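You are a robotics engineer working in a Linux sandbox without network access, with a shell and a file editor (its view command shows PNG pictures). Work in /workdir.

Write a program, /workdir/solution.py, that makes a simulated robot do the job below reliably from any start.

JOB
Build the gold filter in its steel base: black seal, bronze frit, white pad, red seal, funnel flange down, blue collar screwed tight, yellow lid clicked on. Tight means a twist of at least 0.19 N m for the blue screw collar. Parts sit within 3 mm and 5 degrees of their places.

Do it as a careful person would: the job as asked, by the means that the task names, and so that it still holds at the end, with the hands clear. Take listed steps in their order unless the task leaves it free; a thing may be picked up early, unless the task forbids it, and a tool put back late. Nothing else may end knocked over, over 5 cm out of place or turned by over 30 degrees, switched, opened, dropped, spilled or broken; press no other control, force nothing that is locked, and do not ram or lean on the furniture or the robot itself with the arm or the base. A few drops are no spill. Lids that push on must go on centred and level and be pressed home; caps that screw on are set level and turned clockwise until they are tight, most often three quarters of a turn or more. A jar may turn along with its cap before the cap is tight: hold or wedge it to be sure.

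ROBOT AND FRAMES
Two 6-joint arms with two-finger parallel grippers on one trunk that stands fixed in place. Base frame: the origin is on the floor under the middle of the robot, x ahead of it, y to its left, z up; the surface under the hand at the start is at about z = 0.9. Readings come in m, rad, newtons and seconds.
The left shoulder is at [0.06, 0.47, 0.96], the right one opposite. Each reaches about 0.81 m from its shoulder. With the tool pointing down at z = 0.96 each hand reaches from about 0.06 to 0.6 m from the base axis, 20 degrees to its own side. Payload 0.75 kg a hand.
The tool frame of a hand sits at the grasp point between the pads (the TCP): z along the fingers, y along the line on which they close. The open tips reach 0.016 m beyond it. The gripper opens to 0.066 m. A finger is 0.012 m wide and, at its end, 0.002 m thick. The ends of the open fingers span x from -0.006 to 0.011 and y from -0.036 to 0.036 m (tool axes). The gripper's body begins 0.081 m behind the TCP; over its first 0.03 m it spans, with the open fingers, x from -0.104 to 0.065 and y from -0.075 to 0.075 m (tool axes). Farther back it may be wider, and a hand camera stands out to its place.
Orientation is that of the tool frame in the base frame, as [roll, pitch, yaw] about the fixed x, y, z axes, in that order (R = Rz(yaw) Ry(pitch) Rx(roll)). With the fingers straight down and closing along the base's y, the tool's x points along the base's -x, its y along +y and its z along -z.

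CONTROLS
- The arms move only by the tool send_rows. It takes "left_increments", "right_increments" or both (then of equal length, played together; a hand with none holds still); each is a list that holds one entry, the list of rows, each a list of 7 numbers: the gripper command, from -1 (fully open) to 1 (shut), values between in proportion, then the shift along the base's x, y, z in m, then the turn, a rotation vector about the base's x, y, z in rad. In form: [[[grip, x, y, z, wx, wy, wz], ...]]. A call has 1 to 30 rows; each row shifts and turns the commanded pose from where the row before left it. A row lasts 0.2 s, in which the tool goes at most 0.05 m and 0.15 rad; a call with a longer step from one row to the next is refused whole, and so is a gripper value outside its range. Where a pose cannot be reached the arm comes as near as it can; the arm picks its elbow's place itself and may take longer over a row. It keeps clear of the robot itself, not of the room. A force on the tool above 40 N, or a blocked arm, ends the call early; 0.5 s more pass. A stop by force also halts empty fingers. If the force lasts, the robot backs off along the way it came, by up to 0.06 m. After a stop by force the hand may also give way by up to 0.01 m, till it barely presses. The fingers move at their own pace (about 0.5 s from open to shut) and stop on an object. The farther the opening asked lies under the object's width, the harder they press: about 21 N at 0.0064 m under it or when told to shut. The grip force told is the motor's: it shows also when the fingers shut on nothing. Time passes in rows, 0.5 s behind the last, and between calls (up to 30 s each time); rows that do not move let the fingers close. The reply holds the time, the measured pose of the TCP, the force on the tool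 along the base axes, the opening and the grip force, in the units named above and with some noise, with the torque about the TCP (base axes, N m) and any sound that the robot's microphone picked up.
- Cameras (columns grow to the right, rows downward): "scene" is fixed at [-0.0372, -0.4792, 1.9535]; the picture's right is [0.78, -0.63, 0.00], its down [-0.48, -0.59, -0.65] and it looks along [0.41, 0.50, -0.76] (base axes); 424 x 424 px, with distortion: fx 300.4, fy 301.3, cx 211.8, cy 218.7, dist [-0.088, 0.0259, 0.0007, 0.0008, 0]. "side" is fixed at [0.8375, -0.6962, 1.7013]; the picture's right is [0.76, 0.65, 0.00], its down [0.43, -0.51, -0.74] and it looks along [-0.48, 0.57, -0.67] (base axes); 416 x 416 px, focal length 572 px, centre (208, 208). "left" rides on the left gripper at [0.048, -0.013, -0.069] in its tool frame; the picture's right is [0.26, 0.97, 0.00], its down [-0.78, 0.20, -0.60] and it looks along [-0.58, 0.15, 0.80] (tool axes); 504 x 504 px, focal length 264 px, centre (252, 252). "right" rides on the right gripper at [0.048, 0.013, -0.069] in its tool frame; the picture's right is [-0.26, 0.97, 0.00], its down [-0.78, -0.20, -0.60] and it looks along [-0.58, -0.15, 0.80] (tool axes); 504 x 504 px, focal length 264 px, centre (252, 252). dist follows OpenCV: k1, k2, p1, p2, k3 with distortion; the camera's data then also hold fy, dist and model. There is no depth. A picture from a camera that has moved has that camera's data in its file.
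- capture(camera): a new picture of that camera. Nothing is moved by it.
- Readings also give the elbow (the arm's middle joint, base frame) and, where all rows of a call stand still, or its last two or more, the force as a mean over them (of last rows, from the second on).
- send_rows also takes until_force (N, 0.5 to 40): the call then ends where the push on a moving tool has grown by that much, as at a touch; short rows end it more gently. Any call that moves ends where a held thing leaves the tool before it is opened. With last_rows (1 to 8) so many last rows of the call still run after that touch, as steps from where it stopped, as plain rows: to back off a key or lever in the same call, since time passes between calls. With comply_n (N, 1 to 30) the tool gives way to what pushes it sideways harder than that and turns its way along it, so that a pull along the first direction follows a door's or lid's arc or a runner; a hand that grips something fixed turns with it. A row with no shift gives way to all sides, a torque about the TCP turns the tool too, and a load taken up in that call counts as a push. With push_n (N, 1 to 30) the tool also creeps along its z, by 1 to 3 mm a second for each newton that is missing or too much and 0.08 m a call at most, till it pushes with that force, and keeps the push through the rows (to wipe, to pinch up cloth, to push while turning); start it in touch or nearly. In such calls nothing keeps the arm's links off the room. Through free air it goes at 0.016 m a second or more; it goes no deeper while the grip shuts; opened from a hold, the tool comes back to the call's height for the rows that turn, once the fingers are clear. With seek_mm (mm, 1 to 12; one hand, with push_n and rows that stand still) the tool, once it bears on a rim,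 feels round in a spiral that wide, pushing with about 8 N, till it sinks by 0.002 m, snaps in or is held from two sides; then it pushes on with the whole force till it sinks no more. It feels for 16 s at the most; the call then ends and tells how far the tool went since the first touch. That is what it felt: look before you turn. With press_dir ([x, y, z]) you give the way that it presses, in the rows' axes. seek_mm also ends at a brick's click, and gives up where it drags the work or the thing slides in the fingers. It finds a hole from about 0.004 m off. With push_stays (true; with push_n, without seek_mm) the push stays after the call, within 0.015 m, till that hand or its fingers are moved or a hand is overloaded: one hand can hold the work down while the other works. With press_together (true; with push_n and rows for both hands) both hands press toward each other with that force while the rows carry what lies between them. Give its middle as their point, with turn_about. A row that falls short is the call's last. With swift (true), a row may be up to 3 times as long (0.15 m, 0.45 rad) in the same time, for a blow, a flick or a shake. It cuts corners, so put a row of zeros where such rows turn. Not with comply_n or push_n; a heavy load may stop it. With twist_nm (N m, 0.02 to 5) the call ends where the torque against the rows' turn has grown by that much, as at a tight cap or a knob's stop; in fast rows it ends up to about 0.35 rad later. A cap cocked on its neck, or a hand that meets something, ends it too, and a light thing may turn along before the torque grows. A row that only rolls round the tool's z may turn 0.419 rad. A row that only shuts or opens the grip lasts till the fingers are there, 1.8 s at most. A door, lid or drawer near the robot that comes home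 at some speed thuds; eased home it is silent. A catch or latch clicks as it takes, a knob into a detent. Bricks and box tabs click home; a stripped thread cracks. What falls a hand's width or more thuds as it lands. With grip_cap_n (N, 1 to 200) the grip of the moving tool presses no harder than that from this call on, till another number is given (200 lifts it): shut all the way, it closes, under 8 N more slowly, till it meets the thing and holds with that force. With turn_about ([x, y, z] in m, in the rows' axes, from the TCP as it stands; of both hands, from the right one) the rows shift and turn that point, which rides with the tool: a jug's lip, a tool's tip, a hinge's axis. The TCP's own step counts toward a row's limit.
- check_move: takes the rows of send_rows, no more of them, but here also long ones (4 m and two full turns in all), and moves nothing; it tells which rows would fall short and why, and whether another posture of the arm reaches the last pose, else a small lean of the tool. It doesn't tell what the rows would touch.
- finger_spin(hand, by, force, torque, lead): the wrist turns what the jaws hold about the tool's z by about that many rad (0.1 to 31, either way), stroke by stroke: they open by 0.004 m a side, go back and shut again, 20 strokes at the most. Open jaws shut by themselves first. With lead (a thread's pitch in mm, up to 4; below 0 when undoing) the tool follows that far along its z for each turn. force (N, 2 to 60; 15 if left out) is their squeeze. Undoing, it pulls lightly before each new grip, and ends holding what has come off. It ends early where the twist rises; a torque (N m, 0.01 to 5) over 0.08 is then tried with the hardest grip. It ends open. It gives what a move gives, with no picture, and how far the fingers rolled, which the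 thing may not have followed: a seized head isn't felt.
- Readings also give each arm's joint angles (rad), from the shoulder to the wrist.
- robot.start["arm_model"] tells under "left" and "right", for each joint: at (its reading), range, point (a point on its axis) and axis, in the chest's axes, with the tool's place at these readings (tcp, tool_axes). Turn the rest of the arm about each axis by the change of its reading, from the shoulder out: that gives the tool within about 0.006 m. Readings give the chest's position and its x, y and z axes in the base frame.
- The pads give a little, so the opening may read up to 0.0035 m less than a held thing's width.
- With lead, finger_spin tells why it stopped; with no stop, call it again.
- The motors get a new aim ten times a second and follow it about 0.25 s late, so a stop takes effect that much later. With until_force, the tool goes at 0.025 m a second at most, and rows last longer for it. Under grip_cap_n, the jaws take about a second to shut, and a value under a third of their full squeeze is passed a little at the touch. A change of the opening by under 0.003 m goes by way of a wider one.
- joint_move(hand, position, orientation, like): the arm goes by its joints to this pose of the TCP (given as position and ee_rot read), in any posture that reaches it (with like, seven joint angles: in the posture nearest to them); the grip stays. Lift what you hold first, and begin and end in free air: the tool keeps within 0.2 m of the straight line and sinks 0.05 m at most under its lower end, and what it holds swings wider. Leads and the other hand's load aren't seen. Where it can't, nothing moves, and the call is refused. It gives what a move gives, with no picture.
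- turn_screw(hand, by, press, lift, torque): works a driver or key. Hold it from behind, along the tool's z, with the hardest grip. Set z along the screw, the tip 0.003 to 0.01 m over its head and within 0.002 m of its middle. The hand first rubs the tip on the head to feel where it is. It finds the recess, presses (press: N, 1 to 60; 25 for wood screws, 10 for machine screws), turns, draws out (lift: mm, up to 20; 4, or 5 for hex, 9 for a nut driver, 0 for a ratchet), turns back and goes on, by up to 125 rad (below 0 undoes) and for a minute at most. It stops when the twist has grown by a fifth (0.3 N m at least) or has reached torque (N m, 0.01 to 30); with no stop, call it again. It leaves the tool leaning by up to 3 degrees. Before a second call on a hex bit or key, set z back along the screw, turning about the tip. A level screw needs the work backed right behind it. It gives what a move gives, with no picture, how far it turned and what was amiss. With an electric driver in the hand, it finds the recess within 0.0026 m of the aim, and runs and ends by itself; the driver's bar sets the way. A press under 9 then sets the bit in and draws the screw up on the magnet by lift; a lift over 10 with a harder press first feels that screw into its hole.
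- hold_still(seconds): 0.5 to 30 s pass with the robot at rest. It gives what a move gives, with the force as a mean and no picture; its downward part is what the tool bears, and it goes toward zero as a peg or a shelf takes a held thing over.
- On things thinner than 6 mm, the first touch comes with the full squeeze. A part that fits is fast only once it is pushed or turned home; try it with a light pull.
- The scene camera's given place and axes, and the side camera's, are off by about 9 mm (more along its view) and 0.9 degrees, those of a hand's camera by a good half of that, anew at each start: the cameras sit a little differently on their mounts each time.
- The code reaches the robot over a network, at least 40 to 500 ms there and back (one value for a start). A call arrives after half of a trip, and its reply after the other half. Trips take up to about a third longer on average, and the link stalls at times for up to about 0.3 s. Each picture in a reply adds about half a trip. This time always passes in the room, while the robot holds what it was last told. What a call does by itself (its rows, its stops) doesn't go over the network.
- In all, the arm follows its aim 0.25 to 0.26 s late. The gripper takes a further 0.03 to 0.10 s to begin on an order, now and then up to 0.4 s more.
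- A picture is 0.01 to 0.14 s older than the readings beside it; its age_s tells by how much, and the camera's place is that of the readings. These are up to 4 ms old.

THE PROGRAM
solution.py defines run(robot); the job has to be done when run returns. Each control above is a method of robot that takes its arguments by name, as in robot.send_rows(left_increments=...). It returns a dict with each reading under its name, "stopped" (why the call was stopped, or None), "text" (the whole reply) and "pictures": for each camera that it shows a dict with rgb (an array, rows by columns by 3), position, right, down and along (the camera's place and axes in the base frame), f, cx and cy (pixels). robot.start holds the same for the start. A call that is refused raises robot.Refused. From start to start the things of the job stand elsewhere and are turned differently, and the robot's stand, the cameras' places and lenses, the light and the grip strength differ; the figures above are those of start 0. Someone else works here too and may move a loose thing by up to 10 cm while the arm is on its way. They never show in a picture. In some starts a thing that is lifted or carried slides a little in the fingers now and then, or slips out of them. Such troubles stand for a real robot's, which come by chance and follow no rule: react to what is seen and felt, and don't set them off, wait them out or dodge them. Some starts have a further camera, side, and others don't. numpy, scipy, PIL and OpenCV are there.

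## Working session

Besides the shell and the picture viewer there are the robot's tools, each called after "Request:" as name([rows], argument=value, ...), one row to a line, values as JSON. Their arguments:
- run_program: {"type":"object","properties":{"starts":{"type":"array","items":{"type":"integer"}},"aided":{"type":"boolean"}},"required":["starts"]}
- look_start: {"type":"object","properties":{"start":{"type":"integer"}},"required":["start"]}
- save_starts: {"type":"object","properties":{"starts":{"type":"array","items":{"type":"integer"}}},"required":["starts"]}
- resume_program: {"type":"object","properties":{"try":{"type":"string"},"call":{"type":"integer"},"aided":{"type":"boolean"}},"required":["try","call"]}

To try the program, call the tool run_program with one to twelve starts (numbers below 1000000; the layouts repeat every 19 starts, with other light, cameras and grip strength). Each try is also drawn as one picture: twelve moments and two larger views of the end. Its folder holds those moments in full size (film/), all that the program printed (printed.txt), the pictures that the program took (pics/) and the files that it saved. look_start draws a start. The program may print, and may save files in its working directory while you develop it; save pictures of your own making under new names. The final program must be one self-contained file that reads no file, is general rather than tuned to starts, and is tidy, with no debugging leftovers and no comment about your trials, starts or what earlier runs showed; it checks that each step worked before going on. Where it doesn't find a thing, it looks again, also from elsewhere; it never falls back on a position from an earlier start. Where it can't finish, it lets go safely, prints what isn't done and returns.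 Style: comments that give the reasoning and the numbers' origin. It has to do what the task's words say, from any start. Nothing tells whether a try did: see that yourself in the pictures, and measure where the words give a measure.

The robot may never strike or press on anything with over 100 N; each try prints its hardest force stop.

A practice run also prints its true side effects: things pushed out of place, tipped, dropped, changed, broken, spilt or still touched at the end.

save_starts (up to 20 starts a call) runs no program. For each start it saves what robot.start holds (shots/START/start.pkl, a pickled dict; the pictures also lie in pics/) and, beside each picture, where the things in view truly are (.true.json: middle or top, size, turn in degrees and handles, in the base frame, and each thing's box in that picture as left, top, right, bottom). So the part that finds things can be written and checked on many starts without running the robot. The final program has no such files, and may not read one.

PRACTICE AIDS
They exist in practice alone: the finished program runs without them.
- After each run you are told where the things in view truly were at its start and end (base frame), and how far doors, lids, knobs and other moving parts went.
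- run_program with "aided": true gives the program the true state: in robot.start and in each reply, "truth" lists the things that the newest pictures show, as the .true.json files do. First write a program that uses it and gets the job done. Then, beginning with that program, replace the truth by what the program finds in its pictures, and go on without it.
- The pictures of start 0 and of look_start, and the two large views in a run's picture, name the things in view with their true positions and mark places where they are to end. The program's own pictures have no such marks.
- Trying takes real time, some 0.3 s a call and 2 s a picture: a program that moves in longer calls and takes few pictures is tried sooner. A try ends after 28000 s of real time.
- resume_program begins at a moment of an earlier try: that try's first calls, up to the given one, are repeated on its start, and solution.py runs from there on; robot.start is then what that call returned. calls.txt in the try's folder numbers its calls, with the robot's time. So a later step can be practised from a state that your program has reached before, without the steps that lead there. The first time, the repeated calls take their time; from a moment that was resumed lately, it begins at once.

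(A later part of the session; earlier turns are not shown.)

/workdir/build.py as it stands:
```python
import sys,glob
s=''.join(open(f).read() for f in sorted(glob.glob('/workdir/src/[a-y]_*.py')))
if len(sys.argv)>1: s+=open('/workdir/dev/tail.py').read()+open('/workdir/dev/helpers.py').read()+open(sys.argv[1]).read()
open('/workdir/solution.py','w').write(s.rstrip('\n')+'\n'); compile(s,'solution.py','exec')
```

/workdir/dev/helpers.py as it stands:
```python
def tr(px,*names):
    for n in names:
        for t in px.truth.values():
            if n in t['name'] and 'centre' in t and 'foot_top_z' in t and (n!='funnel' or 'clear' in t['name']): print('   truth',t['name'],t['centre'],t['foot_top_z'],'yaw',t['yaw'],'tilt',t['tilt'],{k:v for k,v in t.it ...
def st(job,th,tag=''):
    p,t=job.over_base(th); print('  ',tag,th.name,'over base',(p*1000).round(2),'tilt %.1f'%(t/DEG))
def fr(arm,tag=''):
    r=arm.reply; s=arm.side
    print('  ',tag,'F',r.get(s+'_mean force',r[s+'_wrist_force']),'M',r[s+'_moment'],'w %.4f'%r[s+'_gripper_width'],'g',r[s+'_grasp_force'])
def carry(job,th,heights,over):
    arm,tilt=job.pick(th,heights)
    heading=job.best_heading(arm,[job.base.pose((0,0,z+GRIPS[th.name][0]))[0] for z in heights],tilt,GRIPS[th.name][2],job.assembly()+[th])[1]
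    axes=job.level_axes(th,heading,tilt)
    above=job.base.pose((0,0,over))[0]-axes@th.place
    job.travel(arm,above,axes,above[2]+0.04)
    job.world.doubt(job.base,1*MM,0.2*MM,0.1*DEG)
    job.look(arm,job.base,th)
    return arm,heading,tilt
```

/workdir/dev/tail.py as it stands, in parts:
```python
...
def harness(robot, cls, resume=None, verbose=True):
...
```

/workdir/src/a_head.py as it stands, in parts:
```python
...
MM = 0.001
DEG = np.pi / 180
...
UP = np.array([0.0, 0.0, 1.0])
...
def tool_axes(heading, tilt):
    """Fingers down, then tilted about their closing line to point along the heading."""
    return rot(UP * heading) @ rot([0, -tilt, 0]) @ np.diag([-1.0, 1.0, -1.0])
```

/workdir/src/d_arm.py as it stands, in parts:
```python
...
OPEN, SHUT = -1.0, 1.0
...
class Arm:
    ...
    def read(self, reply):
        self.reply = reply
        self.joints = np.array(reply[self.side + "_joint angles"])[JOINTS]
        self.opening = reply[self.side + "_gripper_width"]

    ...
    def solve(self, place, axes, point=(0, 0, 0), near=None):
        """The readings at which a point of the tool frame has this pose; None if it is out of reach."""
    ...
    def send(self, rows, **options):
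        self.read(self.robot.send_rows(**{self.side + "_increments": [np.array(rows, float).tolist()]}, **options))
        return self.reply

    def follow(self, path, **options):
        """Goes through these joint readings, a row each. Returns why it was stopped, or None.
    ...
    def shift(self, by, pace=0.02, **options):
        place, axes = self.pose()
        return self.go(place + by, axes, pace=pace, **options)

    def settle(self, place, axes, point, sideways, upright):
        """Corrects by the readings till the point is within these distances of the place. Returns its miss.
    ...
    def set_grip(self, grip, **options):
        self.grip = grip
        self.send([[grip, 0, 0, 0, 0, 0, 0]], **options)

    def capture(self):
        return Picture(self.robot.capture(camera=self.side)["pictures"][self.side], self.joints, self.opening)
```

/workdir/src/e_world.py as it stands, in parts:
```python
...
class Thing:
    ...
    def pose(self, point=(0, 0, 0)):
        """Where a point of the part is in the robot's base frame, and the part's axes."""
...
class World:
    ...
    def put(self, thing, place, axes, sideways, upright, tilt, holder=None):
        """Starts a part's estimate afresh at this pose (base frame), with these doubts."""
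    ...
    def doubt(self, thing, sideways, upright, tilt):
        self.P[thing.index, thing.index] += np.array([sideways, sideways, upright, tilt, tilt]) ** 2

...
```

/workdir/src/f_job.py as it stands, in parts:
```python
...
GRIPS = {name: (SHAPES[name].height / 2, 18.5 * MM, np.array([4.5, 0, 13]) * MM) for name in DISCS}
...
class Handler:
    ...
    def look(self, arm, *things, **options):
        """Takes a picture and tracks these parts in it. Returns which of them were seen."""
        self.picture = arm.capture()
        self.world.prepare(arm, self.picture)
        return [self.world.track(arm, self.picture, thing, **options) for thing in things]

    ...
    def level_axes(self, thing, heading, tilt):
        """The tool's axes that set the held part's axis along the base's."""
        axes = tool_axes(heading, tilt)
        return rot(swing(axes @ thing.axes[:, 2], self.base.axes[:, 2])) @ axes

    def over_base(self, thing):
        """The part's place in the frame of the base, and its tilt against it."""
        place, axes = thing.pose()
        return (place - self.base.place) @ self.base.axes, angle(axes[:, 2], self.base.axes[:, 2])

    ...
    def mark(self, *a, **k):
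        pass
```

Request:
resume_program(try="010_start1", call=236, aided=true)

```text
start 1: the program ran to its end; ended at 411 s after 51 calls; force stops 0; side effects: gf collar is still touched; picture: runs/012_start1/film.png
truly, at the start (base frame, m): steel filter base middle [0.325, 0.036, 0.93], turned -91.0 degrees; black seal middle [0.284, 0.18, 0.916], turned -111.0 degrees; bronze frit middle [0.352, 0.154, 0.917], turned -111.0 degrees; white filter pad middle [0.31, 0.247, 0.916], turned -111.0 degrees; red seal middle [0.378, 0.222, 0.916], turned -111.0 degrees; clear filter funnel middle [0.357, -0.274, 0.93], turned -127.0 degrees; blue screw collar middle [0.466, -0.169, 0.91], turned -150.0 degrees; yellow funnel lid middle [0.3, -0.06, 0.906], turned -180.0 degrees; disc rest middle [0.331, 0.201, 0.907], turned -111.0 degrees; waste bottle cap middle [0.665, 0.115, 1.064], turned -90.0 degrees; waste bottle middle [0.665, 0.115, 0.986], turned -90.0 degrees; wash bottle middle [0.676, 0.224, 1.005], turned -30.0 degrees; memory module middle [0.612, -0.245, 0.905], turned -85.0 degrees; short stir bar middle [0.674, -0.035, 0.908], turned -82.0 degrees
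truly, at the end (base frame, m): steel filter base middle [0.325, 0.036, 0.93], turned -91.0 degrees; white filter pad middle [0.314, 0.036, 0.952], turned -129.0 degrees; red seal middle [0.314, 0.036, 0.955], turned -136.0 degrees; clear filter funnel middle [0.314, 0.036, 0.986], turned -99.0 degrees; blue screw collar middle [0.314, 0.036, 0.964], turned -127.0 degrees; yellow funnel lid middle [0.3, -0.06, 0.906], turned -180.0 degrees; disc rest middle [0.331, 0.201, 0.907], turned -111.0 degrees; waste bottle middle [0.665, 0.115, 0.986], turned -90.0 degrees; waste bottle cap middle [0.665, 0.115, 1.064], turned -90.0 degrees; short stir bar middle [0.674, -0.035, 0.908], turned -82.0 degrees; glass dish middle [0.685, -0.035, 0.907], turned -90.0 degrees; long stir bar middle [0.696, -0.035, 0.908], turned -102.0 degrees; wash bottle middle [0.676, 0.224, 1.005], turned -30.0 degrees; memory module middle [0.612, -0.245, 0.905], turned -85.0 degrees; intake tray middle [0.645, -0.25, 0.916], turned -86.0 degrees; memory module middle [0.646, -0.252, 0.905], turned -87.0 degrees
r [0.315, 0.037, 0.999] [0.988, 1.009] yaw -125.0 tilt 0 
   truth clear filter funnel [0.314, 0.037, 0.986] [0.956, 1.016] yaw -99.0 tilt 0 
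   0.075 F [4.0, 8.3, 1.4] M [-0.13, 0.02, -0.02] w 0.0560 g 14.4
  [279] L7 r base        view 0.38 sup 0.74 surp 0.8 [ 0.4 -0.5  0.3] [-0.  -0.1]
  [279] L7 r collar      view 0.41 sup 0.98 surp 0.4 [-0.1 -0.1  0. ] [-0.1  0.2]
    collar over base [ 0.59 -0.43 75.56] tilt 0.3
   truth blue screw collar [0.315, 0.037, 0.984] [0.973, 0.994] yaw -125.0 tilt 0 
   truth clear filter funnel [0.315, 0.037, 0.986] [0.956, 1.016] yaw -99.0 tilt 0 
   0.062 F [4.2, 7.9, 1.1] M [-0.07, 0.08, 0.01] w 0.0560 g 14.0
  [281] L8 r base        view 0.32 sup 0.86 surp 1.6 [-0.6  0.8  0.6] [-0.1  0.1]
  [281] L8 r collar      view 0.41 sup 0.92 surp 0.5 [ 0.1  0.1 -0.1] [0.3 0. ]
    collar over base [-0.51 -0.05 63.43] tilt 0.9
   truth blue screw collar [0.315, 0.036, 0.971] [0.961, 0.982] yaw -124.0 tilt 1 
   truth clear filter funnel [0.315, 0.036, 0.986] [0.956, 1.016] yaw -99.0 tilt 0 
   0.056 F [-2.8, -5.2, -1.3] M [0.1, -0.03, 0.05] w 0.0560 g 14.1
  [283] L9 r base        view 0.31 sup 0.80 surp 1.6 [-0.   0.2  1.3] [-0.   0.1]
  [283] L9 r collar      view 0.43 sup 0.94 surp 0.2 [0.1 0.  0. ] [-0.1 -0.2]
    collar over base [-0.46 -2.19 63.3 ] tilt 0.6
   truth blue screw collar [0.314, 0.035, 0.971] [0.96, 0.981] yaw -124.0 tilt 1 
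   truth clear filter funnel [0.314, 0.035, 0.986] [0.956, 1.017] yaw -99.0 tilt 1 
   0.052 F [-1.3, -3.0, 5.9] M [0.14, -0.02, 0.05] w 0.0560 g 13.2
  [285] L10 r base        view 0.31 sup 0.80 surp 1.6 [0.2 0.6 0.9] [-0.   0.1]
  [285] L10 r collar      view 0.40 sup 0.98 surp 0.7 [0.1 0.1 0.2] [-0.1  0.3]
    collar over base [-0.07  0.   56.12] tilt 0.2
   truth blue screw collar [0.314, 0.036, 0.964] [0.954, 0.974] yaw -125.0 tilt 0 
   truth clear filter funnel [0.314, 0.036, 0.986] [0.956, 1.016] yaw -99.0 tilt 0 
   0.048 F [0.7, 0.1, 15.4] M [-0.15, 0.16, 0.04] w 0.0554 g 15.1
  [287] L11 r base        view 0.32 sup 0.73 surp 1.3 [0.3 0.4 1.2] [-0. -0.]
  [287] L11 r collar      view 0.39 sup 0.81 surp 3.6 [-0.4 -0.4  1.9] [-0.1  1.2]
    collar over base [ 0.07  0.58 55.15] tilt 0.6
   truth blue screw collar [0.314, 0.036, 0.964] [0.954, 0.974] yaw -127.0 tilt 0 
   truth clear filter funnel [0.314, 0.036, 0.986] [0.956, 1.016] yaw -99.0 tilt 0 
MARK collar down call 287 t 410.9 {'arm': 'right', 'heading': np.float64(1.1217325490983838), 'tilt': np.float64(0.20943951023931956)}
```

```bash
cd /workdir && grep -v ' L[0-9]* r ' runs/012_start1/printed.txt | cut -c1-150
```

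```text
    collar over base [  0.24   1.82 123.62] tilt 0.3
   truth blue screw collar [0.315, 0.039, 1.031] [1.021, 1.041] yaw -124.0 tilt 0 
    collar over base [ -0.32  -0.78 105.59] tilt 0.5
   truth blue screw collar [0.314, 0.036, 1.014] [1.003, 1.024] yaw -124.0 tilt 1 
   truth clear filter funnel [0.314, 0.037, 0.986] [0.956, 1.016] yaw -99.0 tilt 0 
    F [1.2, 3.9, 1.5] M [-0.08, 0.07, 0.01] w 0.0560 g 14.2
MARK collar at top call 273 t 394.9 {'arm': 'right', 'heading': np.float64(1.1217325490983838), 'tilt': np.float64(0.20943951023931956)}
   0.097 F [4.0, 9.1, 1.8] M [-0.11, -0.01, 0.0] w 0.0560 g 13.7
    collar over base [ 0.18  0.76 94.18] tilt 0.2
   truth blue screw collar [0.315, 0.038, 1.002] [0.992, 1.012] yaw -125.0 tilt 0 
   truth clear filter funnel [0.314, 0.037, 0.986] [0.956, 1.016] yaw -99.0 tilt 0 
   0.09 F [4.2, 10.0, 2.0] M [-0.07, -0.01, -0.02] w 0.0560 g 14.2
    collar over base [ 0.71 -0.08 90.61] tilt 0.5
   truth blue screw collar [0.315, 0.037, 0.999] [0.988, 1.009] yaw -125.0 tilt 0 
   truth clear filter funnel [0.314, 0.037, 0.986] [0.956, 1.016] yaw -99.0 tilt 0 
   0.075 F [4.0, 8.3, 1.4] M [-0.13, 0.02, -0.02] w 0.0560 g 14.4
    collar over base [ 0.59 -0.43 75.56] tilt 0.3
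   truth blue screw collar [0.315, 0.037, 0.984] [0.973, 0.994] yaw -125.0 tilt 0 
   truth clear filter funnel [0.315, 0.037, 0.986] [0.956, 1.016] yaw -99.0 tilt 0 
   0.062 F [4.2, 7.9, 1.1] M [-0.07, 0.08, 0.01] w 0.0560 g 14.0
    collar over base [-0.51 -0.05 63.43] tilt 0.9
   truth blue screw collar [0.315, 0.036, 0.971] [0.961, 0.982] yaw -124.0 tilt 1 
   truth clear filter funnel [0.315, 0.036, 0.986] [0.956, 1.016] yaw -99.0 tilt 0 
   0.056 F [-2.8, -5.2, -1.3] M [0.1, -0.03, 0.05] w 0.0560 g 14.1
    collar over base [-0.46 -2.19 63.3 ] tilt 0.6
   truth blue screw collar [0.314, 0.035, 0.971] [0.96, 0.981] yaw -124.0 tilt 1 
   truth clear filter funnel [0.314, 0.035, 0.986] [0.956, 1.017] yaw -99.0 tilt 1 
   0.052 F [-1.3, -3.0, 5.9] M [0.14, -0.02, 0.05] w 0.0560 g 13.2
    collar over base [-0.07  0.   56.12] tilt 0.2
   truth blue screw collar [0.314, 0.036, 0.964] [0.954, 0.974] yaw -125.0 tilt 0 
   truth clear filter funnel [0.314, 0.036, 0.986] [0.956, 1.016] yaw -99.0 tilt 0 
   0.048 F [0.7, 0.1, 15.4] M [-0.15, 0.16, 0.04] w 0.0554 g 15.1
    collar over base [ 0.07  0.58 55.15] tilt 0.6
   truth blue screw collar [0.314, 0.036, 0.964] [0.954, 0.974] yaw -127.0 tilt 0 
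   truth clear filter funnel [0.314, 0.036, 0.986] [0.956, 1.016] yaw -99.0 tilt 0 
MARK collar down call 287 t 410.9 {'arm': 'right', 'heading': np.float64(1.1217325490983838), 'tilt': np.float64(0.20943951023931956)}
```

```bash
cd /workdir && cat > dev/x5.py <<'E'
def ty(px):
    T=px.truth; g=lambda n:T.get(n) and (T[n]['centre'],T[n]['foot_top_z'][0],T[n]['yaw'],T[n]['tilt'])
    print('   collar',g('blue screw collar'),'base',g('steel filter base'),'fun',g('clear filter funnel') and g('clear filter funnel')[2])
def run(robot):
    job, px, finish = harness(robot, Handler, resume=('/workdir/runs/012_start1','collar down'),verbose=False)
    try:
        arm=job.right; C=job.things['collar']; heading,tilt=job.kw['heading'],job.kw['tilt']; point=GRIPS['collar'][2]
        def arc(h0,h1,centre,pt):
            path=[]
            for h in np.linspace(h0,h1,int(abs(h1-h0)/0.1)+2)[1:]:
                path.append(arm.solve(centre,tool_axes(h,tilt),pt,path[-1] if path else None))
            return path
        h=heading; first=True
        for k in range(9):
            h1=heading-45*DEG
            centre,ax=arm.pose(point)
            stopped=arm.follow(arc(h,h1,centre,point),push_n=8,press_dir=[0,0,-1],twist_nm=0.3)
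            if k==0 or stopped: print(arm.reply['text'][:900])
            fr(arm,'turned'); arm.set_grip(OPEN)
            job.world.put(C,*job.base.pose((0,0,job.over_base(C)[0][2])),.5*MM,1.5*MM,.5*DEG,job.base)
            job.world.doubt(job.base,2*MM,.1*MM,.1*DEG)
            job.look(arm,job.base,C,in_view=.2); ty(px); st(job,C)
            if stopped: job.mark('tight%d'%k)
            a=arm.pose()[1]; h=np.arctan2(a[1,1],a[0,1])-np.pi/2
            h0=heading+45*DEG; tgt=lambda:C.pose((0,0,.01))[0]
            arm.follow(arc(h,h0,tgt(),point)); h=h0
            job.look(arm,job.base,C,in_view=.2)
            m=arm.settle(tgt(),tool_axes(h,tilt),point,1*MM,2*MM); print('   miss',(m*1000).round(1))
            arm.set_grip(SHUT,grip_cap_n=15)
            job.mark('gripped%d'%k,heading=heading,tilt=tilt)
    except Exception: _tb.print_exc(file=_sys.stdout)
    finally: finish()
E
python build.py dev/x5.py
```

```text
(no output)
```

Request:
resume_program(try="012_start1", call=287, aided=true)

```text
start 1: the program ran to its end; ended at 534 s after 62 calls; force stops 0; side effects: none; picture: runs/013_start1/film.png
truly, at the start (base frame, m): steel filter base middle [0.325, 0.036, 0.93], turned -91.0 degrees; black seal middle [0.284, 0.18, 0.916], turned -111.0 degrees; bronze frit middle [0.352, 0.154, 0.917], turned -111.0 degrees; white filter pad middle [0.31, 0.247, 0.916], turned -111.0 degrees; red seal middle [0.378, 0.222, 0.916], turned -111.0 degrees; clear filter funnel middle [0.357, -0.274, 0.93], turned -127.0 degrees; blue screw collar middle [0.466, -0.169, 0.91], turned -150.0 degrees; yellow funnel lid middle [0.3, -0.06, 0.906], turned -180.0 degrees; disc rest middle [0.331, 0.201, 0.907], turned -111.0 degrees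; waste bottle cap middle [0.665, 0.115, 1.064], turned -90.0 degrees; waste bottle middle [0.665, 0.115, 0.986], turned -90.0 degrees; wash bottle middle [0.676, 0.224, 1.005], turned -30.0 degrees; memory module middle [0.612, -0.245, 0.905], turned -85.0 degrees; short stir bar middle [0.674, -0.035, 0.908], turned -82.0 degrees
truly, at the end (base frame, m): steel filter base middle [0.326, 0.037, 0.93], turned -91.0 degrees; white filter pad middle [0.314, 0.036, 0.952], turned -129.0 degrees; red seal middle [0.314, 0.037, 0.955], turned -136.0 degrees; clear filter funnel middle [0.315, 0.036, 0.986], turned -100.0 degrees; blue screw collar middle [0.315, 0.037, 0.961], turned 84.0 degrees; yellow funnel lid middle [0.3, -0.06, 0.906], turned -180.0 degrees; disc rest middle [0.331, 0.201, 0.907], turned -111.0 degrees; waste bottle middle [0.665, 0.115, 0.986], turned -90.0 degrees; waste bottle cap middle [0.665, 0.115, 1.064], turned -90.0 degrees; short stir bar middle [0.674, -0.035, 0.908], turned -82.0 degrees; glass dish middle [0.685, -0.035, 0.907], turned -90.0 degrees; long stir bar middle [0.696, -0.035, 0.908], turned -102.0 degrees; wash bottle middle [0.676, 0.224, 1.005], turned -30.0 degrees; memory module middle [0.612, -0.245, 0.905], turned -85.0 degrees; intake tray middle [0.645, -0.25, 0.916], turned -86.0 degrees; memory module middle [0.646, -0.252, 0.905], turned -87.0 degrees
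gripped3 call 327 t 490.5 {'heading': np.float64(1.1217325490983838), 'tilt': np.float64(0.20943951023931956)}
   turned F [-5.2, -10.4, 9.2] M [0.23, 0.15, 0.04] w 0.0557 g 14.1
   collar ([0.314, 0.037, 0.962], 0.952, -172.0, 0) base ([0.325, 0.036, 0.93], 0.9, -91.0, 0) fun -99.0
    collar over base [-0.37 -0.05 52.08] tilt 0.2
   miss [-0.8  0.4 -0.1]
MARK gripped4 call 336 t 510.2 {'heading': np.float64(1.1217325490983838), 'tilt': np.float64(0.20943951023931956)}
   turned F [-4.6, -10.7, 9.0] M [0.27, 0.24, 0.08] w 0.0557 g 15.5
   collar ([0.314, 0.037, 0.961], 0.951, 98.0, 0) base ([0.325, 0.037, 0.93], 0.9, -91.0, 0) fun -100.0
    collar over base [-0.4  -0.13 51.93] tilt 0.3
   miss [-0.3 -0.5 -0. ]
MARK gripped5 call 346 t 531.2 {'heading': np.float64(1.1217325490983838), 'tilt': np.float64(0.20943951023931956)}
  [347] STOP stopped in row 4 (right hand): the torque grew by the amount asked; the commanded pose is now the measured one
clock: 533.0
left_position: [0.2436, 0.3806, 1.1462]
left_ee_rot: [-3.133, -0.017, 2.733]
left_wrist_force: [0.3, -0.1, 0.9]
left_moment: [0.03, 0.03, 0.02]
left_gripper_width: 0.0655
left_grasp_force: 0.1
left_joint angles: [0.445, -0.456, 0.0, 1.721, 0.009, 1.894, 0.04]
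left_elbow: [-0.0108, 0.5041, 1.256]
right_position: [0.3126, 0.0413, 0.9703]
right_ee_rot: [-3.111, 0.227, -1.461]
right_wrist_force: [-2.5, -3.8, -0.1]
right_moment: [-0.01, -0.07, -0.07]
right_gripper_width: 0.0554
right_grasp_force: 12.3
right_joint angles: [1.077, 0.653, 0.0, 0.909, 0.105, 1.375, -0.611]
right_elbow: [0.169, -0.268, 1.162]
right joints allow a turn about the tool's z of: [3.665, -2.443]
chest position: [0.0002, 0.0001, 0.9598]
chest axes: [[1.0, 0.0, -0.0001], [0.0, 1.0, -0.0001], [0.0001, 0.0001, 1.0]]
stopped in row 4 (right hand): the torque grew by the amount asked; the commanded pose is now th
   turned F [-2.5, -3.8, -0.1] M [-0.01, -0.07, -0.07] w 0.0554 g 12.3
   collar ([0.315, 0.037, 0.961], 0.951, 84.0, 0) base ([0.326, 0.037, 0.93], 0.9, -91.0, 0) fun -100.0
    collar over base [ 0.09 -0.09 51.12] tilt 0.0
MARK tight6 call 349 t 533.9 {}
Traceback (most recent call last):
  File "solution.py", line 1203, in run
    arm.follow(arc(h,h0,tgt(),point)); h=h0
    ~~~~~~~~~~^^^^^^^^^^^^^^^^^^^^^^^
  File "solution.py", line 592, in follow
    lag = np.where(abs(joints - last) > 3e-4, np.sign(joints - last), lag)
                       ~~~~~~~^~~~~~
TypeError: unsupported operand type(s) for -: 'NoneType' and 'float'
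```

```bash
cd /workdir && head -50 runs/013_start1/printed.txt | cut -c1-600
```

```text
clock: 413.7
left_position: [0.2436, 0.3805, 1.1462]
left_ee_rot: [-3.133, -0.017, 2.733]
left_wrist_force: [-0.9, -0.1, 0.6]
left_moment: [-0.04, 0.0, 0.03]
left_gripper_width: 0.0655
left_grasp_force: 0.1
left_joint angles: [0.445, -0.456, 0.0, 1.721, 0.009, 1.894, 0.04]
left_elbow: [-0.0108, 0.5041, 1.256]
right_position: [0.3129, 0.04, 0.9716]
right_ee_rot: [-3.133, 0.229, -2.796]
right_wrist_force: [-3.9, -7.3, 9.0]
right_moment: [-0.08, 0.13, 0.07]
right_gripper_width: 0.0554
right_grasp_force: 14.7
right_joint angles: [1.171, 0.703, 0.0, 0.815, -0.173, 1.475, 0.829]
right_elbow: [0.1531, -0.2499, 1.1498]
right joints allow a turn about the tool's z of: [2.094, -3.84]
chest position: [0.0, -0.0001, 0.9598]
chest axes: [[1.0, 0.0, 0.0002], [0.0, 1.0, 0.0001], [-0.0002, -0.0001, 1.0]]
   turned F [-3.9, -7.3, 9.0] M [-0.08, 0.13, 0.07] w 0.0554 g 14.7
   collar ([0.314, 0.036, 0.964], 0.954, -172.0, 0) base ([0.325, 0.036, 0.93], 0.9, -91.0, 0) fun -99.0
    collar over base [-0.35 -0.09 54.36] tilt 0.3
   miss [-0.5 -0.2  0.9]
MARK gripped0 call 295 t 425.7 {'heading': np.float64(1.1217325490983838), 'tilt': np.float64(0.20943951023931956)}
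   turned F [-3.2, -8.6, 8.6] M [0.08, 0.13, 0.08] w 0.0554 g 14.9
   collar ([0.314, 0.036, 0.963], 0.953, 98.0, 0) base ([0.325, 0.036, 0.93], 0.9, -91.0, 0) fun -99.0
    collar over base [-0.35 -0.01 53.97] tilt 0.3
   miss [-0.8 -0.1 -0. ]
MARK gripped1 call 308 t 451.4 {'heading': np.float64(1.1217325490983838), 'tilt': np.float64(0.20943951023931956)}
   turned F [-4.1, -11.6, 10.3] M [0.16, 0.15, 0.08] w 0.0554 g 13.0
   collar ([0.314, 0.037, 0.963], 0.953, 8.0, 0) base ([0.325, 0.036, 0.93], 0.9, -91.0, 0) fun -99.0
    collar over base [-0.3   0.04 52.99] tilt 0.2
   miss [-0.6 -0.7 -0.5]
MARK gripped2 call 317 t 470.7 {'heading': np.float64(1.1217325490983838), 'tilt': np.float64(0.20943951023931956)}
   turned F [-5.5, -12.9, 9.8] M [0.12, 0.07, 0.08] w 0.0557 g 13.7
   collar ([0.314, 0.037, 0.962], 0.952, -82.0, 0) base ([0.325, 0.036, 0.93], 0.9, -91.0, 0) fun -99.0
    collar over base [-0.31  0.08 52.32] tilt 0.2
   miss [-0.2 -0.2 -1.8]
MARK gripped3 call 327 t 490.5 {'heading': np.float64(1.1217325490983838), 'tilt': np.float64(0.20943951023931956)}
   turned F [-5.2, -10.4, 9.2] M [0.23, 0.15, 0.04] w 0.0557 g 14.1
   collar ([0.314, 0.037, 0.962], 0.952, -172.0, 0) base ([0.325, 0.036, 0.93], 0.9, -91.0, 0) fun -99.0
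    collar over base [-0.37 -0.05 52.08] tilt 0.2
   miss [-0.8  0.4 -0.1]
MARK gripped4 call 336 t 510.2 {'heading': np.float64(1.1217325490983838), 'tilt': np.float64(0.20943951023931956)}
   turned F [-4.6, -10.7, 9.0] M [0.27, 0.24, 0.08] w 0.0557 g 15.5
   collar ([0.314, 0.037, 0.961], 0.951, 98.0, 0) base ([0.325, 0.037, 0.93], 0.9, -91.0, 0) fun -100.0
    collar over base [-0.4  -0.13 51.93] tilt 0.3
   miss [-0.3 -0.5 -0. ]
MARK gripped5 call 346 t 531.2 {'heading': np.float64(1.1217325490983838), 'tilt': np.float64(0.20943951023931956)}
```

```bash
cd /workdir && python - <<'E'
s=open('dev/x5.py').read()
open('dev/helpers.py','a').write(s[:s.index('def run(')])
E
cat > dev/x6.py <<'E'
def run(robot):
    job, px, finish = harness(robot, Handler, resume=('/workdir/runs/013_start1','gripped5'),verbose=False)
    try:
        arm=job.right; C=job.things['collar']; heading,tilt=job.kw['heading'],job.kw['tilt']; point=GRIPS['collar'][2]
        centre,ax=arm.pose(point); h=np.arctan2(ax[1,1],ax[0,1])-np.pi/2; h0=h
        for k in range(20):
            c,ax=arm.pose(point)
            r=arm.send([[1,0,0,0,0,0,-2*DEG]]*2+[[1,0,0,0,0,0,0]]*3,push_n=8,press_dir=[0,0,-1],turn_about=(ax@point).tolist())
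            ax=arm.pose()[1]; h=np.arctan2(ax[1,1],ax[0,1])-np.pi/2
            robot_t=px.capture(camera='right'); T=px.truth
            print(k,'cmd',4*(k+1),'hand %.1f'%((h0-h)/DEG),'M',r['right_moment'],'F',r.get('right_mean force'),'collar',T['blue screw collar']['yaw'],T['blue screw collar']['foot_top_z'][0],'base',T['steel filter base']['yaw'],T['steel filter base']['centre'][:2])
        print(r['text'][-700:])
    except Exception: _tb.print_exc(file=_sys.stdout)
    finally: finish()
E
python build.py dev/x6.py
```

```text
(no output)
```

Request:
resume_program(try="013_start1", call=346, aided=true)

```text
start 1: the program ran to its end; ended at 570 s after 40 calls; force stops 0; side effects: gf collar is still touched; picture: runs/014_start1/film.png
truly, at the start (base frame, m): steel filter base middle [0.325, 0.036, 0.93], turned -91.0 degrees; black seal middle [0.284, 0.18, 0.916], turned -111.0 degrees; bronze frit middle [0.352, 0.154, 0.917], turned -111.0 degrees; white filter pad middle [0.31, 0.247, 0.916], turned -111.0 degrees; red seal middle [0.378, 0.222, 0.916], turned -111.0 degrees; clear filter funnel middle [0.357, -0.274, 0.93], turned -127.0 degrees; blue screw collar middle [0.466, -0.169, 0.91], turned -150.0 degrees; yellow funnel lid middle [0.3, -0.06, 0.906], turned -180.0 degrees; disc rest middle [0.331, 0.201, 0.907], turned -111.0 degrees; waste bottle cap middle [0.665, 0.115, 1.064], turned -90.0 degrees; waste bottle middle [0.665, 0.115, 0.986], turned -90.0 degrees; wash bottle middle [0.676, 0.224, 1.005], turned -30.0 degrees; memory module middle [0.612, -0.245, 0.905], turned -85.0 degrees; short stir bar middle [0.674, -0.035, 0.908], turned -82.0 degrees
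truly, at the end (base frame, m): steel filter base middle [0.325, 0.037, 0.93], turned -91.0 degrees; white filter pad middle [0.314, 0.036, 0.952], turned -129.0 degrees; red seal middle [0.314, 0.037, 0.955], turned -137.0 degrees; clear filter funnel middle [0.315, 0.036, 0.986], turned -100.0 degrees; blue screw collar middle [0.314, 0.037, 0.961], turned 17.0 degrees; yellow funnel lid middle [0.3, -0.06, 0.906], turned -180.0 degrees; disc rest middle [0.331, 0.201, 0.907], turned -111.0 degrees; waste bottle middle [0.665, 0.115, 0.986], turned -90.0 degrees; waste bottle cap middle [0.665, 0.115, 1.064], turned -90.0 degrees; short stir bar middle [0.674, -0.035, 0.908], turned -82.0 degrees; glass dish middle [0.685, -0.035, 0.907], turned -90.0 degrees; long stir bar middle [0.696, -0.035, 0.908], turned -102.0 degrees; wash bottle middle [0.676, 0.224, 1.005], turned -30.0 degrees; memory module middle [0.612, -0.245, 0.905], turned -85.0 degrees; intake tray middle [0.645, -0.25, 0.916], turned -86.0 degrees; memory module middle [0.646, -0.252, 0.905], turned -87.0 degrees
4, 9.1] collar 81.0 0.951 base -91.0 [0.325, 0.037]
4 cmd 20 hand -339.7 M [0.02, 0.37, 0.05] F [-0.25, -1.48, 6.2] collar 77.0 0.951 base -91.0 [0.325, 0.037]
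5 cmd 24 hand -335.5 M [-0.05, 0.39, 0.04] F [-0.03, -1.23, 9.8] collar 73.0 0.951 base -91.0 [0.325, 0.037]
6 cmd 28 hand -331.5 M [-0.03, 0.36, 0.04] F [0.15, -0.32, 9.66] collar 69.0 0.951 base -91.0 [0.325, 0.037]
7 cmd 32 hand -327.6 M [-0.09, 0.41, 0.08] F [-0.14, -0.69, 8.5] collar 65.0 0.951 base -91.0 [0.325, 0.037]
8 cmd 36 hand -323.6 M [-0.01, 0.43, 0.03] F [0.23, -0.71, 9.12] collar 61.0 0.951 base -91.0 [0.325, 0.037]
9 cmd 40 hand -319.6 M [-0.04, 0.4, -0.01] F [-0.37, -0.56, 10.3] collar 57.0 0.951 base -91.0 [0.325, 0.037]
10 cmd 44 hand -315.5 M [0.06, 0.31, 0.01] F [0.99, 1.42, 9.44] collar 53.0 0.951 base -91.0 [0.325, 0.037]
11 cmd 48 hand -312.1 M [-0.05, 0.11, 0.08] F [-0.4, -0.61, 11.6] collar 50.0 0.951 base -91.0 [0.325, 0.037]
12 cmd 52 hand -307.9 M [-0.02, 0.2, 0.05] F [-1.9, -3.86, 8.31] collar 46.0 0.951 base -91.0 [0.325, 0.037]
13 cmd 56 hand -303.8 M [0.19, 0.04, 0.09] F [-2.23, -4.67, 7.92] collar 41.0 0.951 base -91.0 [0.325, 0.037]
14 cmd 60 hand -299.8 M [0.13, 0.06, 0.03] F [-2.35, -5.5, 10.01] collar 38.0 0.951 base -91.0 [0.325, 0.037]
15 cmd 64 hand -295.7 M [0.04, 0.08, 0.02] F [-2.21, -5.16, 9.64] collar 34.0 0.951 base -91.0 [0.325, 0.037]
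16 cmd 68 hand -291.8 M [0.04, 0.11, 0.03] F [-2.71, -5.45, 9.45] collar 30.0 0.951 base -91.0 [0.325, 0.037]
17 cmd 72 hand -287.8 M [0.06, 0.1, 0.03] F [-2.75, -5.8, 9.57] collar 26.0 0.951 base -91.0 [0.325, 0.037]
18 cmd 76 hand -283.6 M [0.13, 0.15, 0.07] F [-2.91, -6.5, 9.46] collar 21.0 0.951 base -91.0 [0.325, 0.037]
19 cmd 80 hand -279.6 M [0.13, 0.21, 0.04] F [-2.61, -5.4, 9.77] collar 17.0 0.951 base -91.0 [0.325, 0.037]
02, -0.04, -0.01]
left_gripper_width: 0.0655
left_grasp_force: 0.2
left_joint angles: [0.445, -0.456, 0.0, 1.721, 0.009, 1.894, 0.038]
left_elbow: [-0.011, 0.5039, 1.2561]
right_position: [0.3144, 0.0417, 0.9689]
right_ee_rot: [-3.096, 0.248, -2.618]
right_wrist_force: [-1.2, -3.8, 10.8]
right_mean force: [-2.61, -5.4, 9.77]
right_moment: [0.13, 0.21, 0.04]
right_gripper_width: 0.0557
right_grasp_force: 13.1
right_joint angles: [1.175, 0.691, 0.0, 0.85, -0.187, 1.433, 0.665]
right_elbow: [0.1522, -0.2509, 1.1528]
right joints allow a turn about the tool's z of: [2.269, -3.665]
chest position: [0.0, -0.0001, 0.9598]
chest axes: [[1.0, 0.0, 0.0002], [0.0, 1.0, 0.0001], [-0.0002, -0.0001, 1.0]]
```

```bash
cd /workdir && cat > dev/x6.py <<'E'
def run(robot):
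    job, px, finish = harness(robot, Handler, resume=('/workdir/runs/013_start1','gripped5'),verbose=False)
    try:
        arm=job.right; C=job.things['collar']; heading,tilt=job.kw['heading'],job.kw['tilt']; point=GRIPS['collar'][2]
        def arc(h0,h1,centre,pt):
            path=[]
            for h in np.linspace(h0,h1,int(abs(h1-h0)/0.1)+2)[1:]:
                path.append(arm.solve(centre,tool_axes(h,tilt),pt,path[-1] if path else None))
            return path
        def hd():
            a=arm.pose()[1]; return (np.arctan2(a[1,1],a[0,1])-np.pi/2-heading+np.pi)%(2*np.pi)-np.pi+heading
        high=0
        for s in range(9):
            h0=hd(); ms=[]
            for k in range(9):
                c,ax=arm.pose(point)
                r=arm.send([[1,0,0,0,0,0,-5*DEG]]*2+[[1,0,0,0,0,0,0]]*2,push_n=8,press_dir=[0,0,-1],turn_about=(ax@point).tolist())
                mz=r['right_moment'][2]; ms.append(mz)
                if mz>0.13 or high:
                    high+=1; px.capture(camera='right'); T=px.truth
                    print(s,k,'hand %.1f'%((h0-hd())/DEG),'M',r['right_moment'],'collar',T['blue screw collar']['yaw'],T['blue screw collar']['foot_top_z'][0],'base',T['steel filter base']['yaw'],T['steel filter base']['centre'][:2],'w',r['right_gripper_width'])
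            print(ms); arm.set_grip(OPEN)
            job.world.doubt(C,.2*MM,.6*MM,.2*DEG); job.world.doubt(job.base,2*MM,.1*MM,.1*DEG)
            job.look(arm,job.base,C,in_view=.2); ty(px); st(job,C)
            if high>8: break
            h0=heading+45*DEG; tgt=lambda:C.pose((0,0,.01))[0]
            arm.follow(arc(hd(),h0,tgt(),point))
            job.look(arm,job.base,C,in_view=.2)
            m=arm.settle(tgt(),tool_axes(h0,tilt),point,1*MM,2*MM)
            arm.set_grip(SHUT,grip_cap_n=15)
            job.mark('gripped%d'%(s+6),heading=heading,tilt=tilt)
    except Exception: _tb.print_exc(file=_sys.stdout)
    finally: finish()
E
python build.py dev/x6.py
```

```text
(no output)
```

Request:
resume_program(try="013_start1", call=346, aided=true)

```text
start 1: the program ran to its end; ended at 642 s after 83 calls; force stops 0; side effects: none; picture: runs/015_start1/film.png
truly, at the start (base frame, m): steel filter base middle [0.325, 0.036, 0.93], turned -91.0 degrees; black seal middle [0.284, 0.18, 0.916], turned -111.0 degrees; bronze frit middle [0.352, 0.154, 0.917], turned -111.0 degrees; white filter pad middle [0.31, 0.247, 0.916], turned -111.0 degrees; red seal middle [0.378, 0.222, 0.916], turned -111.0 degrees; clear filter funnel middle [0.357, -0.274, 0.93], turned -127.0 degrees; blue screw collar middle [0.466, -0.169, 0.91], turned -150.0 degrees; yellow funnel lid middle [0.3, -0.06, 0.906], turned -180.0 degrees; disc rest middle [0.331, 0.201, 0.907], turned -111.0 degrees; waste bottle cap middle [0.665, 0.115, 1.064], turned -90.0 degrees; waste bottle middle [0.665, 0.115, 0.986], turned -90.0 degrees; wash bottle middle [0.676, 0.224, 1.005], turned -30.0 degrees; memory module middle [0.612, -0.245, 0.905], turned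 -85.0 degrees; short stir bar middle [0.674, -0.035, 0.908], turned -82.0 degrees
truly, at the end (base frame, m): steel filter base middle [0.32, 0.023, 0.93], turned -117.0 degrees; white filter pad middle [0.31, 0.029, 0.952], turned -139.0 degrees; red seal middle [0.31, 0.029, 0.955], turned -147.0 degrees; clear filter funnel middle [0.31, 0.029, 0.986], turned -110.0 degrees; blue screw collar middle [0.31, 0.028, 0.96], turned -159.0 degrees; yellow funnel lid middle [0.3, -0.06, 0.906], turned -180.0 degrees; disc rest middle [0.331, 0.201, 0.907], turned -111.0 degrees; waste bottle middle [0.665, 0.115, 0.986], turned -90.0 degrees; short stir bar middle [0.674, -0.035, 0.908], turned -82.0 degrees; waste bottle cap middle [0.665, 0.115, 1.064], turned -90.0 degrees; glass dish middle [0.685, -0.035, 0.907], turned -90.0 degrees; long stir bar middle [0.696, -0.035, 0.908], turned -102.0 degrees; memory module middle [0.612, -0.245, 0.905], turned -85.0 degrees; wash bottle middle [0.676, 0.224, 1.005], turned -30.0 degrees; intake tray middle [0.645, -0.25, 0.916], turned -86.0 degrees; memory module middle [0.646, -0.252, 0.905], turned -87.0 degrees
08, 0.01, 0.05, 0.06, 0.08, 0.1, 0.07]
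   collar ([0.314, 0.037, 0.961], 0.951, 7.0, 0) base ([0.325, 0.037, 0.93], 0.9, -91.0, 0) fun -100.0
    collar over base [-0.39 -0.08 51.45] tilt 0.3
MARK gripped6 call 363 t 558.0 {'heading': np.float64(1.1217325490983838), 'tilt': np.float64(0.20943951023931956)}
[0.02, 0.09, 0.03, 0.01, 0.04, 0.02, 0.08, 0.04, 0.08]
   collar ([0.315, 0.037, 0.96], 0.95, -83.0, 0) base ([0.326, 0.037, 0.93], 0.9, -91.0, 0) fun -99.0
    collar over base [-0.38 -0.13 51.01] tilt 0.2
MARK gripped7 call 384 t 591.7 {'heading': np.float64(1.1217325490983838), 'tilt': np.float64(0.20943951023931956)}
2 3 hand 38.3 M [0.14, 0.24, 0.4] collar -120.0 0.95 base -91.0 [0.326, 0.037] w 0.0554
2 4 hand 49.9 M [-0.22, 0.13, 0.06] collar -132.0 0.95 base -91.0 [0.326, 0.037] w 0.0554
2 5 hand 58.8 M [-0.15, 0.16, 0.25] collar -134.0 0.95 base -92.0 [0.325, 0.036] w 0.056
2 6 hand 69.9 M [-0.13, 0.12, 0.05] collar -134.0 0.95 base -92.0 [0.325, 0.036] w 0.056
2 7 hand 76.9 M [-0.16, 0.21, 0.53] collar -134.0 0.95 base -92.0 [0.325, 0.036] w 0.0557
2 8 hand 86.9 M [-0.19, 0.09, 0.54] collar -137.0 0.95 base -96.0 [0.325, 0.035] w 0.056
[0.06, 0.04, 0.06, 0.4, 0.06, 0.25, 0.05, 0.53, 0.54]
   collar ([0.314, 0.036, 0.96], 0.95, -137.0, 0) base ([0.325, 0.034, 0.93], 0.9, -96.0, 0) fun -90.0
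    collar over base [-0.06 -0.07 49.8 ] tilt 0.2
MARK gripped8 call 409 t 622.6 {'heading': np.float64(1.1217325490983838), 'tilt': np.float64(0.20943951023931956)}
3 0 hand 9.4 M [-0.19, 0.26, 0.16] collar -137.0 0.95 base -96.0 [0.325, 0.034] w 0.0557
3 1 hand 17.6 M [-0.17, 0.14, 0.42] collar -138.0 0.95 base -96.0 [0.325, 0.034] w 0.056
3 2 hand 29.2 M [-0.11, 0.21, 0.2] collar -138.0 0.95 base -96.0 [0.325, 0.034] w 0.056
3 3 hand 37.8 M [0.07, 0.08, 0.42] collar -140.0 0.95 base -98.0 [0.324, 0.033] w 0.0557
3 4 hand 47.8 M [-0.19, 0.13, 0.38] collar -146.0 0.95 base -104.0 [0.323, 0.031] w 0.056
3 5 hand 58.2 M [-0.13, 0.02, 0.35] collar -152.0 0.95 base -110.0 [0.323, 0.028] w 0.056
3 6 hand 67.7 M [-0.18, 0.1, 0.49] collar -153.0 0.95 base -112.0 [0.322, 0.027] w 0.0552
3 7 hand 79.7 M [-0.03, -0.08, 0.26] collar -157.0 0.95 base -115.0 [0.32, 0.025] w 0.0535
3 8 hand 89.6 M [0.03, 0.04, 0.29] collar -159.0 0.95 base -117.0 [0.32, 0.023] w 0.051
[0.16, 0.42, 0.2, 0.42, 0.38, 0.35, 0.49, 0.26, 0.29]
   collar ([0.31, 0.028, 0.96], 0.95, -159.0, 0) base ([0.32, 0.023, 0.93], 0.9, -117.0, 0) fun -110.0
    collar over base [-0.04 -0.13 49.98] tilt 0.2
```

```bash
cd /workdir && head -22 runs/015_start1/printed.txt | cut -c1-200
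```

```text
[0.05, 0.05, 0.08, 0.01, 0.05, 0.06, 0.08, 0.1, 0.07]
   collar ([0.314, 0.037, 0.961], 0.951, 7.0, 0) base ([0.325, 0.037, 0.93], 0.9, -91.0, 0) fun -100.0
    collar over base [-0.39 -0.08 51.45] tilt 0.3
MARK gripped6 call 363 t 558.0 {'heading': np.float64(1.1217325490983838), 'tilt': np.float64(0.20943951023931956)}
[0.02, 0.09, 0.03, 0.01, 0.04, 0.02, 0.08, 0.04, 0.08]
   collar ([0.315, 0.037, 0.96], 0.95, -83.0, 0) base ([0.326, 0.037, 0.93], 0.9, -91.0, 0) fun -99.0
    collar over base [-0.38 -0.13 51.01] tilt 0.2
MARK gripped7 call 384 t 591.7 {'heading': np.float64(1.1217325490983838), 'tilt': np.float64(0.20943951023931956)}
2 3 hand 38.3 M [0.14, 0.24, 0.4] collar -120.0 0.95 base -91.0 [0.326, 0.037] w 0.0554
2 4 hand 49.9 M [-0.22, 0.13, 0.06] collar -132.0 0.95 base -91.0 [0.326, 0.037] w 0.0554
2 5 hand 58.8 M [-0.15, 0.16, 0.25] collar -134.0 0.95 base -92.0 [0.325, 0.036] w 0.056
2 6 hand 69.9 M [-0.13, 0.12, 0.05] collar -134.0 0.95 base -92.0 [0.325, 0.036] w 0.056
2 7 hand 76.9 M [-0.16, 0.21, 0.53] collar -134.0 0.95 base -92.0 [0.325, 0.036] w 0.0557
2 8 hand 86.9 M [-0.19, 0.09, 0.54] collar -137.0 0.95 base -96.0 [0.325, 0.035] w 0.056
[0.06, 0.04, 0.06, 0.4, 0.06, 0.25, 0.05, 0.53, 0.54]
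   collar ([0.314, 0.036, 0.96], 0.95, -137.0, 0) base ([0.325, 0.034, 0.93], 0.9, -96.0, 0) fun -90.0
    collar over base [-0.06 -0.07 49.8 ] tilt 0.2
MARK gripped8 call 409 t 622.6 {'heading': np.float64(1.1217325490983838), 'tilt': np.float64(0.20943951023931956)}
3 0 hand 9.4 M [-0.19, 0.26, 0.16] collar -137.0 0.95 base -96.0 [0.325, 0.034] w 0.0557
3 1 hand 17.6 M [-0.17, 0.14, 0.42] collar -138.0 0.95 base -96.0 [0.325, 0.034] w 0.056
3 2 hand 29.2 M [-0.11, 0.21, 0.2] collar -138.0 0.95 base -96.0 [0.325, 0.034] w 0.056
3 3 hand 37.8 M [0.07, 0.08, 0.42] collar -140.0 0.95 base -98.0 [0.324, 0.033] w 0.0557
```

```bash
cd /workdir && cat > dev/x7.py <<'E'
def run(robot):
    job, px, finish = harness(robot, Handler, resume=('/workdir/runs/015_start1','gripped8'))
    try:
        arm=job.right; C=job.things['collar']; F=job.things['funnel']; Ld=job.things['lid']
        arm.set_grip(OPEN); arm.shift(UP*0.07); job.world.doubt(F,.5*MM,.5*MM,.5*DEG); job.look(arm,job.base,C,F,in_view=.2); st(job,C); st(job,F); ty(px)
        job.mark('collar')
        arm,heading,tilt=carry(job,Ld,(0.107,0.13),0.12); st(job,Ld); tr(px,'lid')
        for z,tol in ((0.13,2),(0.12,.6),(0.12,.6)):
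            arm.settle(F.pose((0,0,z-.057))[0],job.level_axes(Ld,heading,tilt),Ld.place,tol*MM,2*MM)
            job.look(arm,job.base,C,F,Ld,in_view=.2); st(job,Ld); st(job,F); tr(px,'lid','funnel')
        job.mark('above lid',arm=arm.side,heading=heading,tilt=tilt)
        for n in (5,10,15,20):
            r=arm.send([[1,0,0,0,0,0,0]]*8,push_n=n,press_dir=[0,0,-1]); fr(arm,n); print(r['text'].split('\n')[-2:])
            job.world.doubt(Ld,.3*MM,.5*MM,1*DEG); job.look(arm,job.base,Ld,in_view=.2); st(job,Ld); tr(px,'lid')
        job.mark('lid pressed',arm=arm.side,heading=heading,tilt=tilt)
    except Exception: _tb.print_exc(file=_sys.stdout)
    finally: finish()
E
python build.py dev/x7.py
```

```text
(no output)
```

Request:
resume_program(try="015_start1", call=409, aided=true)

```text
start 1: the program ran to its end; ended at 674 s after 40 calls; force stops 0; side effects: gf lid is still touched; picture: runs/016_start1/film.png
truly, at the start (base frame, m): steel filter base middle [0.325, 0.036, 0.93], turned -91.0 degrees; black seal middle [0.284, 0.18, 0.916], turned -111.0 degrees; bronze frit middle [0.352, 0.154, 0.917], turned -111.0 degrees; white filter pad middle [0.31, 0.247, 0.916], turned -111.0 degrees; red seal middle [0.378, 0.222, 0.916], turned -111.0 degrees; clear filter funnel middle [0.357, -0.274, 0.93], turned -127.0 degrees; blue screw collar middle [0.466, -0.169, 0.91], turned -150.0 degrees; yellow funnel lid middle [0.3, -0.06, 0.906], turned -180.0 degrees; disc rest middle [0.331, 0.201, 0.907], turned -111.0 degrees; waste bottle cap middle [0.665, 0.115, 1.064], turned -90.0 degrees; waste bottle middle [0.665, 0.115, 0.986], turned -90.0 degrees; wash bottle middle [0.676, 0.224, 1.005], turned -30.0 degrees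; memory module middle [0.612, -0.245, 0.905], turned -85.0 degrees; short stir bar middle [0.674, -0.035, 0.908], turned -82.0 degrees
truly, at the end (base frame, m): steel filter base middle [0.325, 0.034, 0.93], turned -96.0 degrees; white filter pad middle [0.314, 0.036, 0.952], turned -120.0 degrees; red seal middle [0.314, 0.036, 0.954], turned -127.0 degrees; clear filter funnel middle [0.315, 0.037, 0.986], turned -90.0 degrees; blue screw collar middle [0.314, 0.036, 0.96], turned -137.0 degrees; yellow funnel lid middle [0.315, 0.038, 1.014], turned -177.0 degrees; disc rest middle [0.331, 0.201, 0.907], turned -111.0 degrees; waste bottle cap middle [0.665, 0.115, 1.064], turned -90.0 degrees; waste bottle middle [0.665, 0.115, 0.986], turned -90.0 degrees; short stir bar middle [0.674, -0.035, 0.908], turned -82.0 degrees; glass dish middle [0.685, -0.035, 0.907], turned -90.0 degrees; long stir bar middle [0.696, -0.035, 0.908], turned -102.0 degrees; wash bottle middle [0.676, 0.224, 1.005], turned -30.0 degrees; memory module middle [0.612, -0.245, 0.905], turned -85.0 degrees
.75 sup 0.90 surp 0.8 [-0. -0.  0.] [-0.1  0.2]
    lid over base [  0.8   -0.71 119.66] tilt 0.1
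    funnel over base [ 0.61  0.07 56.54] tilt 0.4
   truth yellow funnel lid [0.314, 0.035, 1.025] [1.019, 1.032] yaw -177.0 tilt 1 
   truth clear filter funnel [0.315, 0.036, 0.986] [0.956, 1.016] yaw -90.0 tilt 0 
MARK above lid call 441 t 663.5 {'arm': 'right', 'heading': np.float64(1.1177595103256235), 'tilt': np.float64(0.3490658503988659)}
   5 F [3.37, 6.48, 3.41] M [-0.16, 0.08, -0.03] w 0.0459 g 13.5
['chest position: [0.0001, -0.0, 0.9598]', 'chest axes: [[1.0, 0.0, 0.0001], [0.0, 1.0, 0.0], [-0.0001, 0.0, 1.0]]']
  [443] L11 r base        view 0.19 sup 0.94 surp 1.0 [ 0.4  0.3 -0.1] [-0. -0.]
  [443] L11 r lid         view 0.75 sup 0.86 surp 0.5 [-0. -0.  0.] [0.  0.5]
    lid over base [  1.13   0.07 110.21] tilt 1.0
   truth yellow funnel lid [0.315, 0.035, 1.015] [1.009, 1.022] yaw -177.0 tilt 1 
   10 F [2.4, 4.7, 8.68] M [-0.13, 0.09, 0.0] w 0.0459 g 13.3
['chest position: [0.0, -0.0, 0.9598]', 'chest axes: [[1.0, 0.0, 0.0001], [0.0, 1.0, 0.0], [-0.0001, 0.0, 1.0]]']
  [445] L12 r base        view 0.19 sup 0.86 surp 1.3 [ 0.4  0.5 -0.6] [-0.  0.]
  [445] L12 r lid         view 0.76 sup 0.92 surp 0.9 [-0.  -0.1 -0. ] [-0.9  0.3]
    lid over base [  1.41   0.67 109.01] tilt 1.3
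   truth yellow funnel lid [0.315, 0.036, 1.015] [1.008, 1.022] yaw -177.0 tilt 2 
  [446]   heard: snap
   15 F [1.07, 2.51, 13.45] M [-0.11, 0.1, 0.0] w 0.0459 g 13.3
['chest axes: [[1.0, 0.0, 0.0002], [0.0, 1.0, 0.0001], [-0.0002, -0.0001, 1.0]]', 'heard: snap']
  [447] L13 r base        view 0.19 sup 0.92 surp 1.1 [ 0.2  0.4 -0.7] [-0.1 -0. ]
  [447] L13 r lid         view 0.73 sup 0.96 surp 3.1 [-0.1 -0.3  0.1] [-2.9  1.5]
    lid over base [  1.13   1.32 108.13] tilt 0.7
   truth yellow funnel lid [0.315, 0.036, 1.014] [1.008, 1.02] yaw -177.0 tilt 0 
   20 F [0.58, 0.89, 18.69] M [-0.08, 0.08, -0.04] w 0.0462 g 13.3
['chest position: [-0.0001, -0.0001, 0.9598]', 'chest axes: [[1.0, 0.0, 0.0002], [0.0, 1.0, 0.0001], [-0.0002, -0.0001, 1.0]]']
  [449] L14 r base        view 0.18 sup 0.89 surp 1.0 [0.6 0.5 0.1] [-0.  -0.1]
  [449] L14 r lid         view 0.72 sup 0.99 surp 4.0 [ 0.  -0.3  1.7] [-2.3  0.8]
    lid over base [  1.9    2.62 108.15] tilt 1.7
   truth yellow funnel lid [0.315, 0.038, 1.014] [1.007, 1.021] yaw -177.0 tilt 2 
MARK lid pressed call 449 t 674.0 {'arm': 'right', 'heading': np.float64(1.1177595103256235), 'tilt': np.float64(0.3490658503988659)}
```

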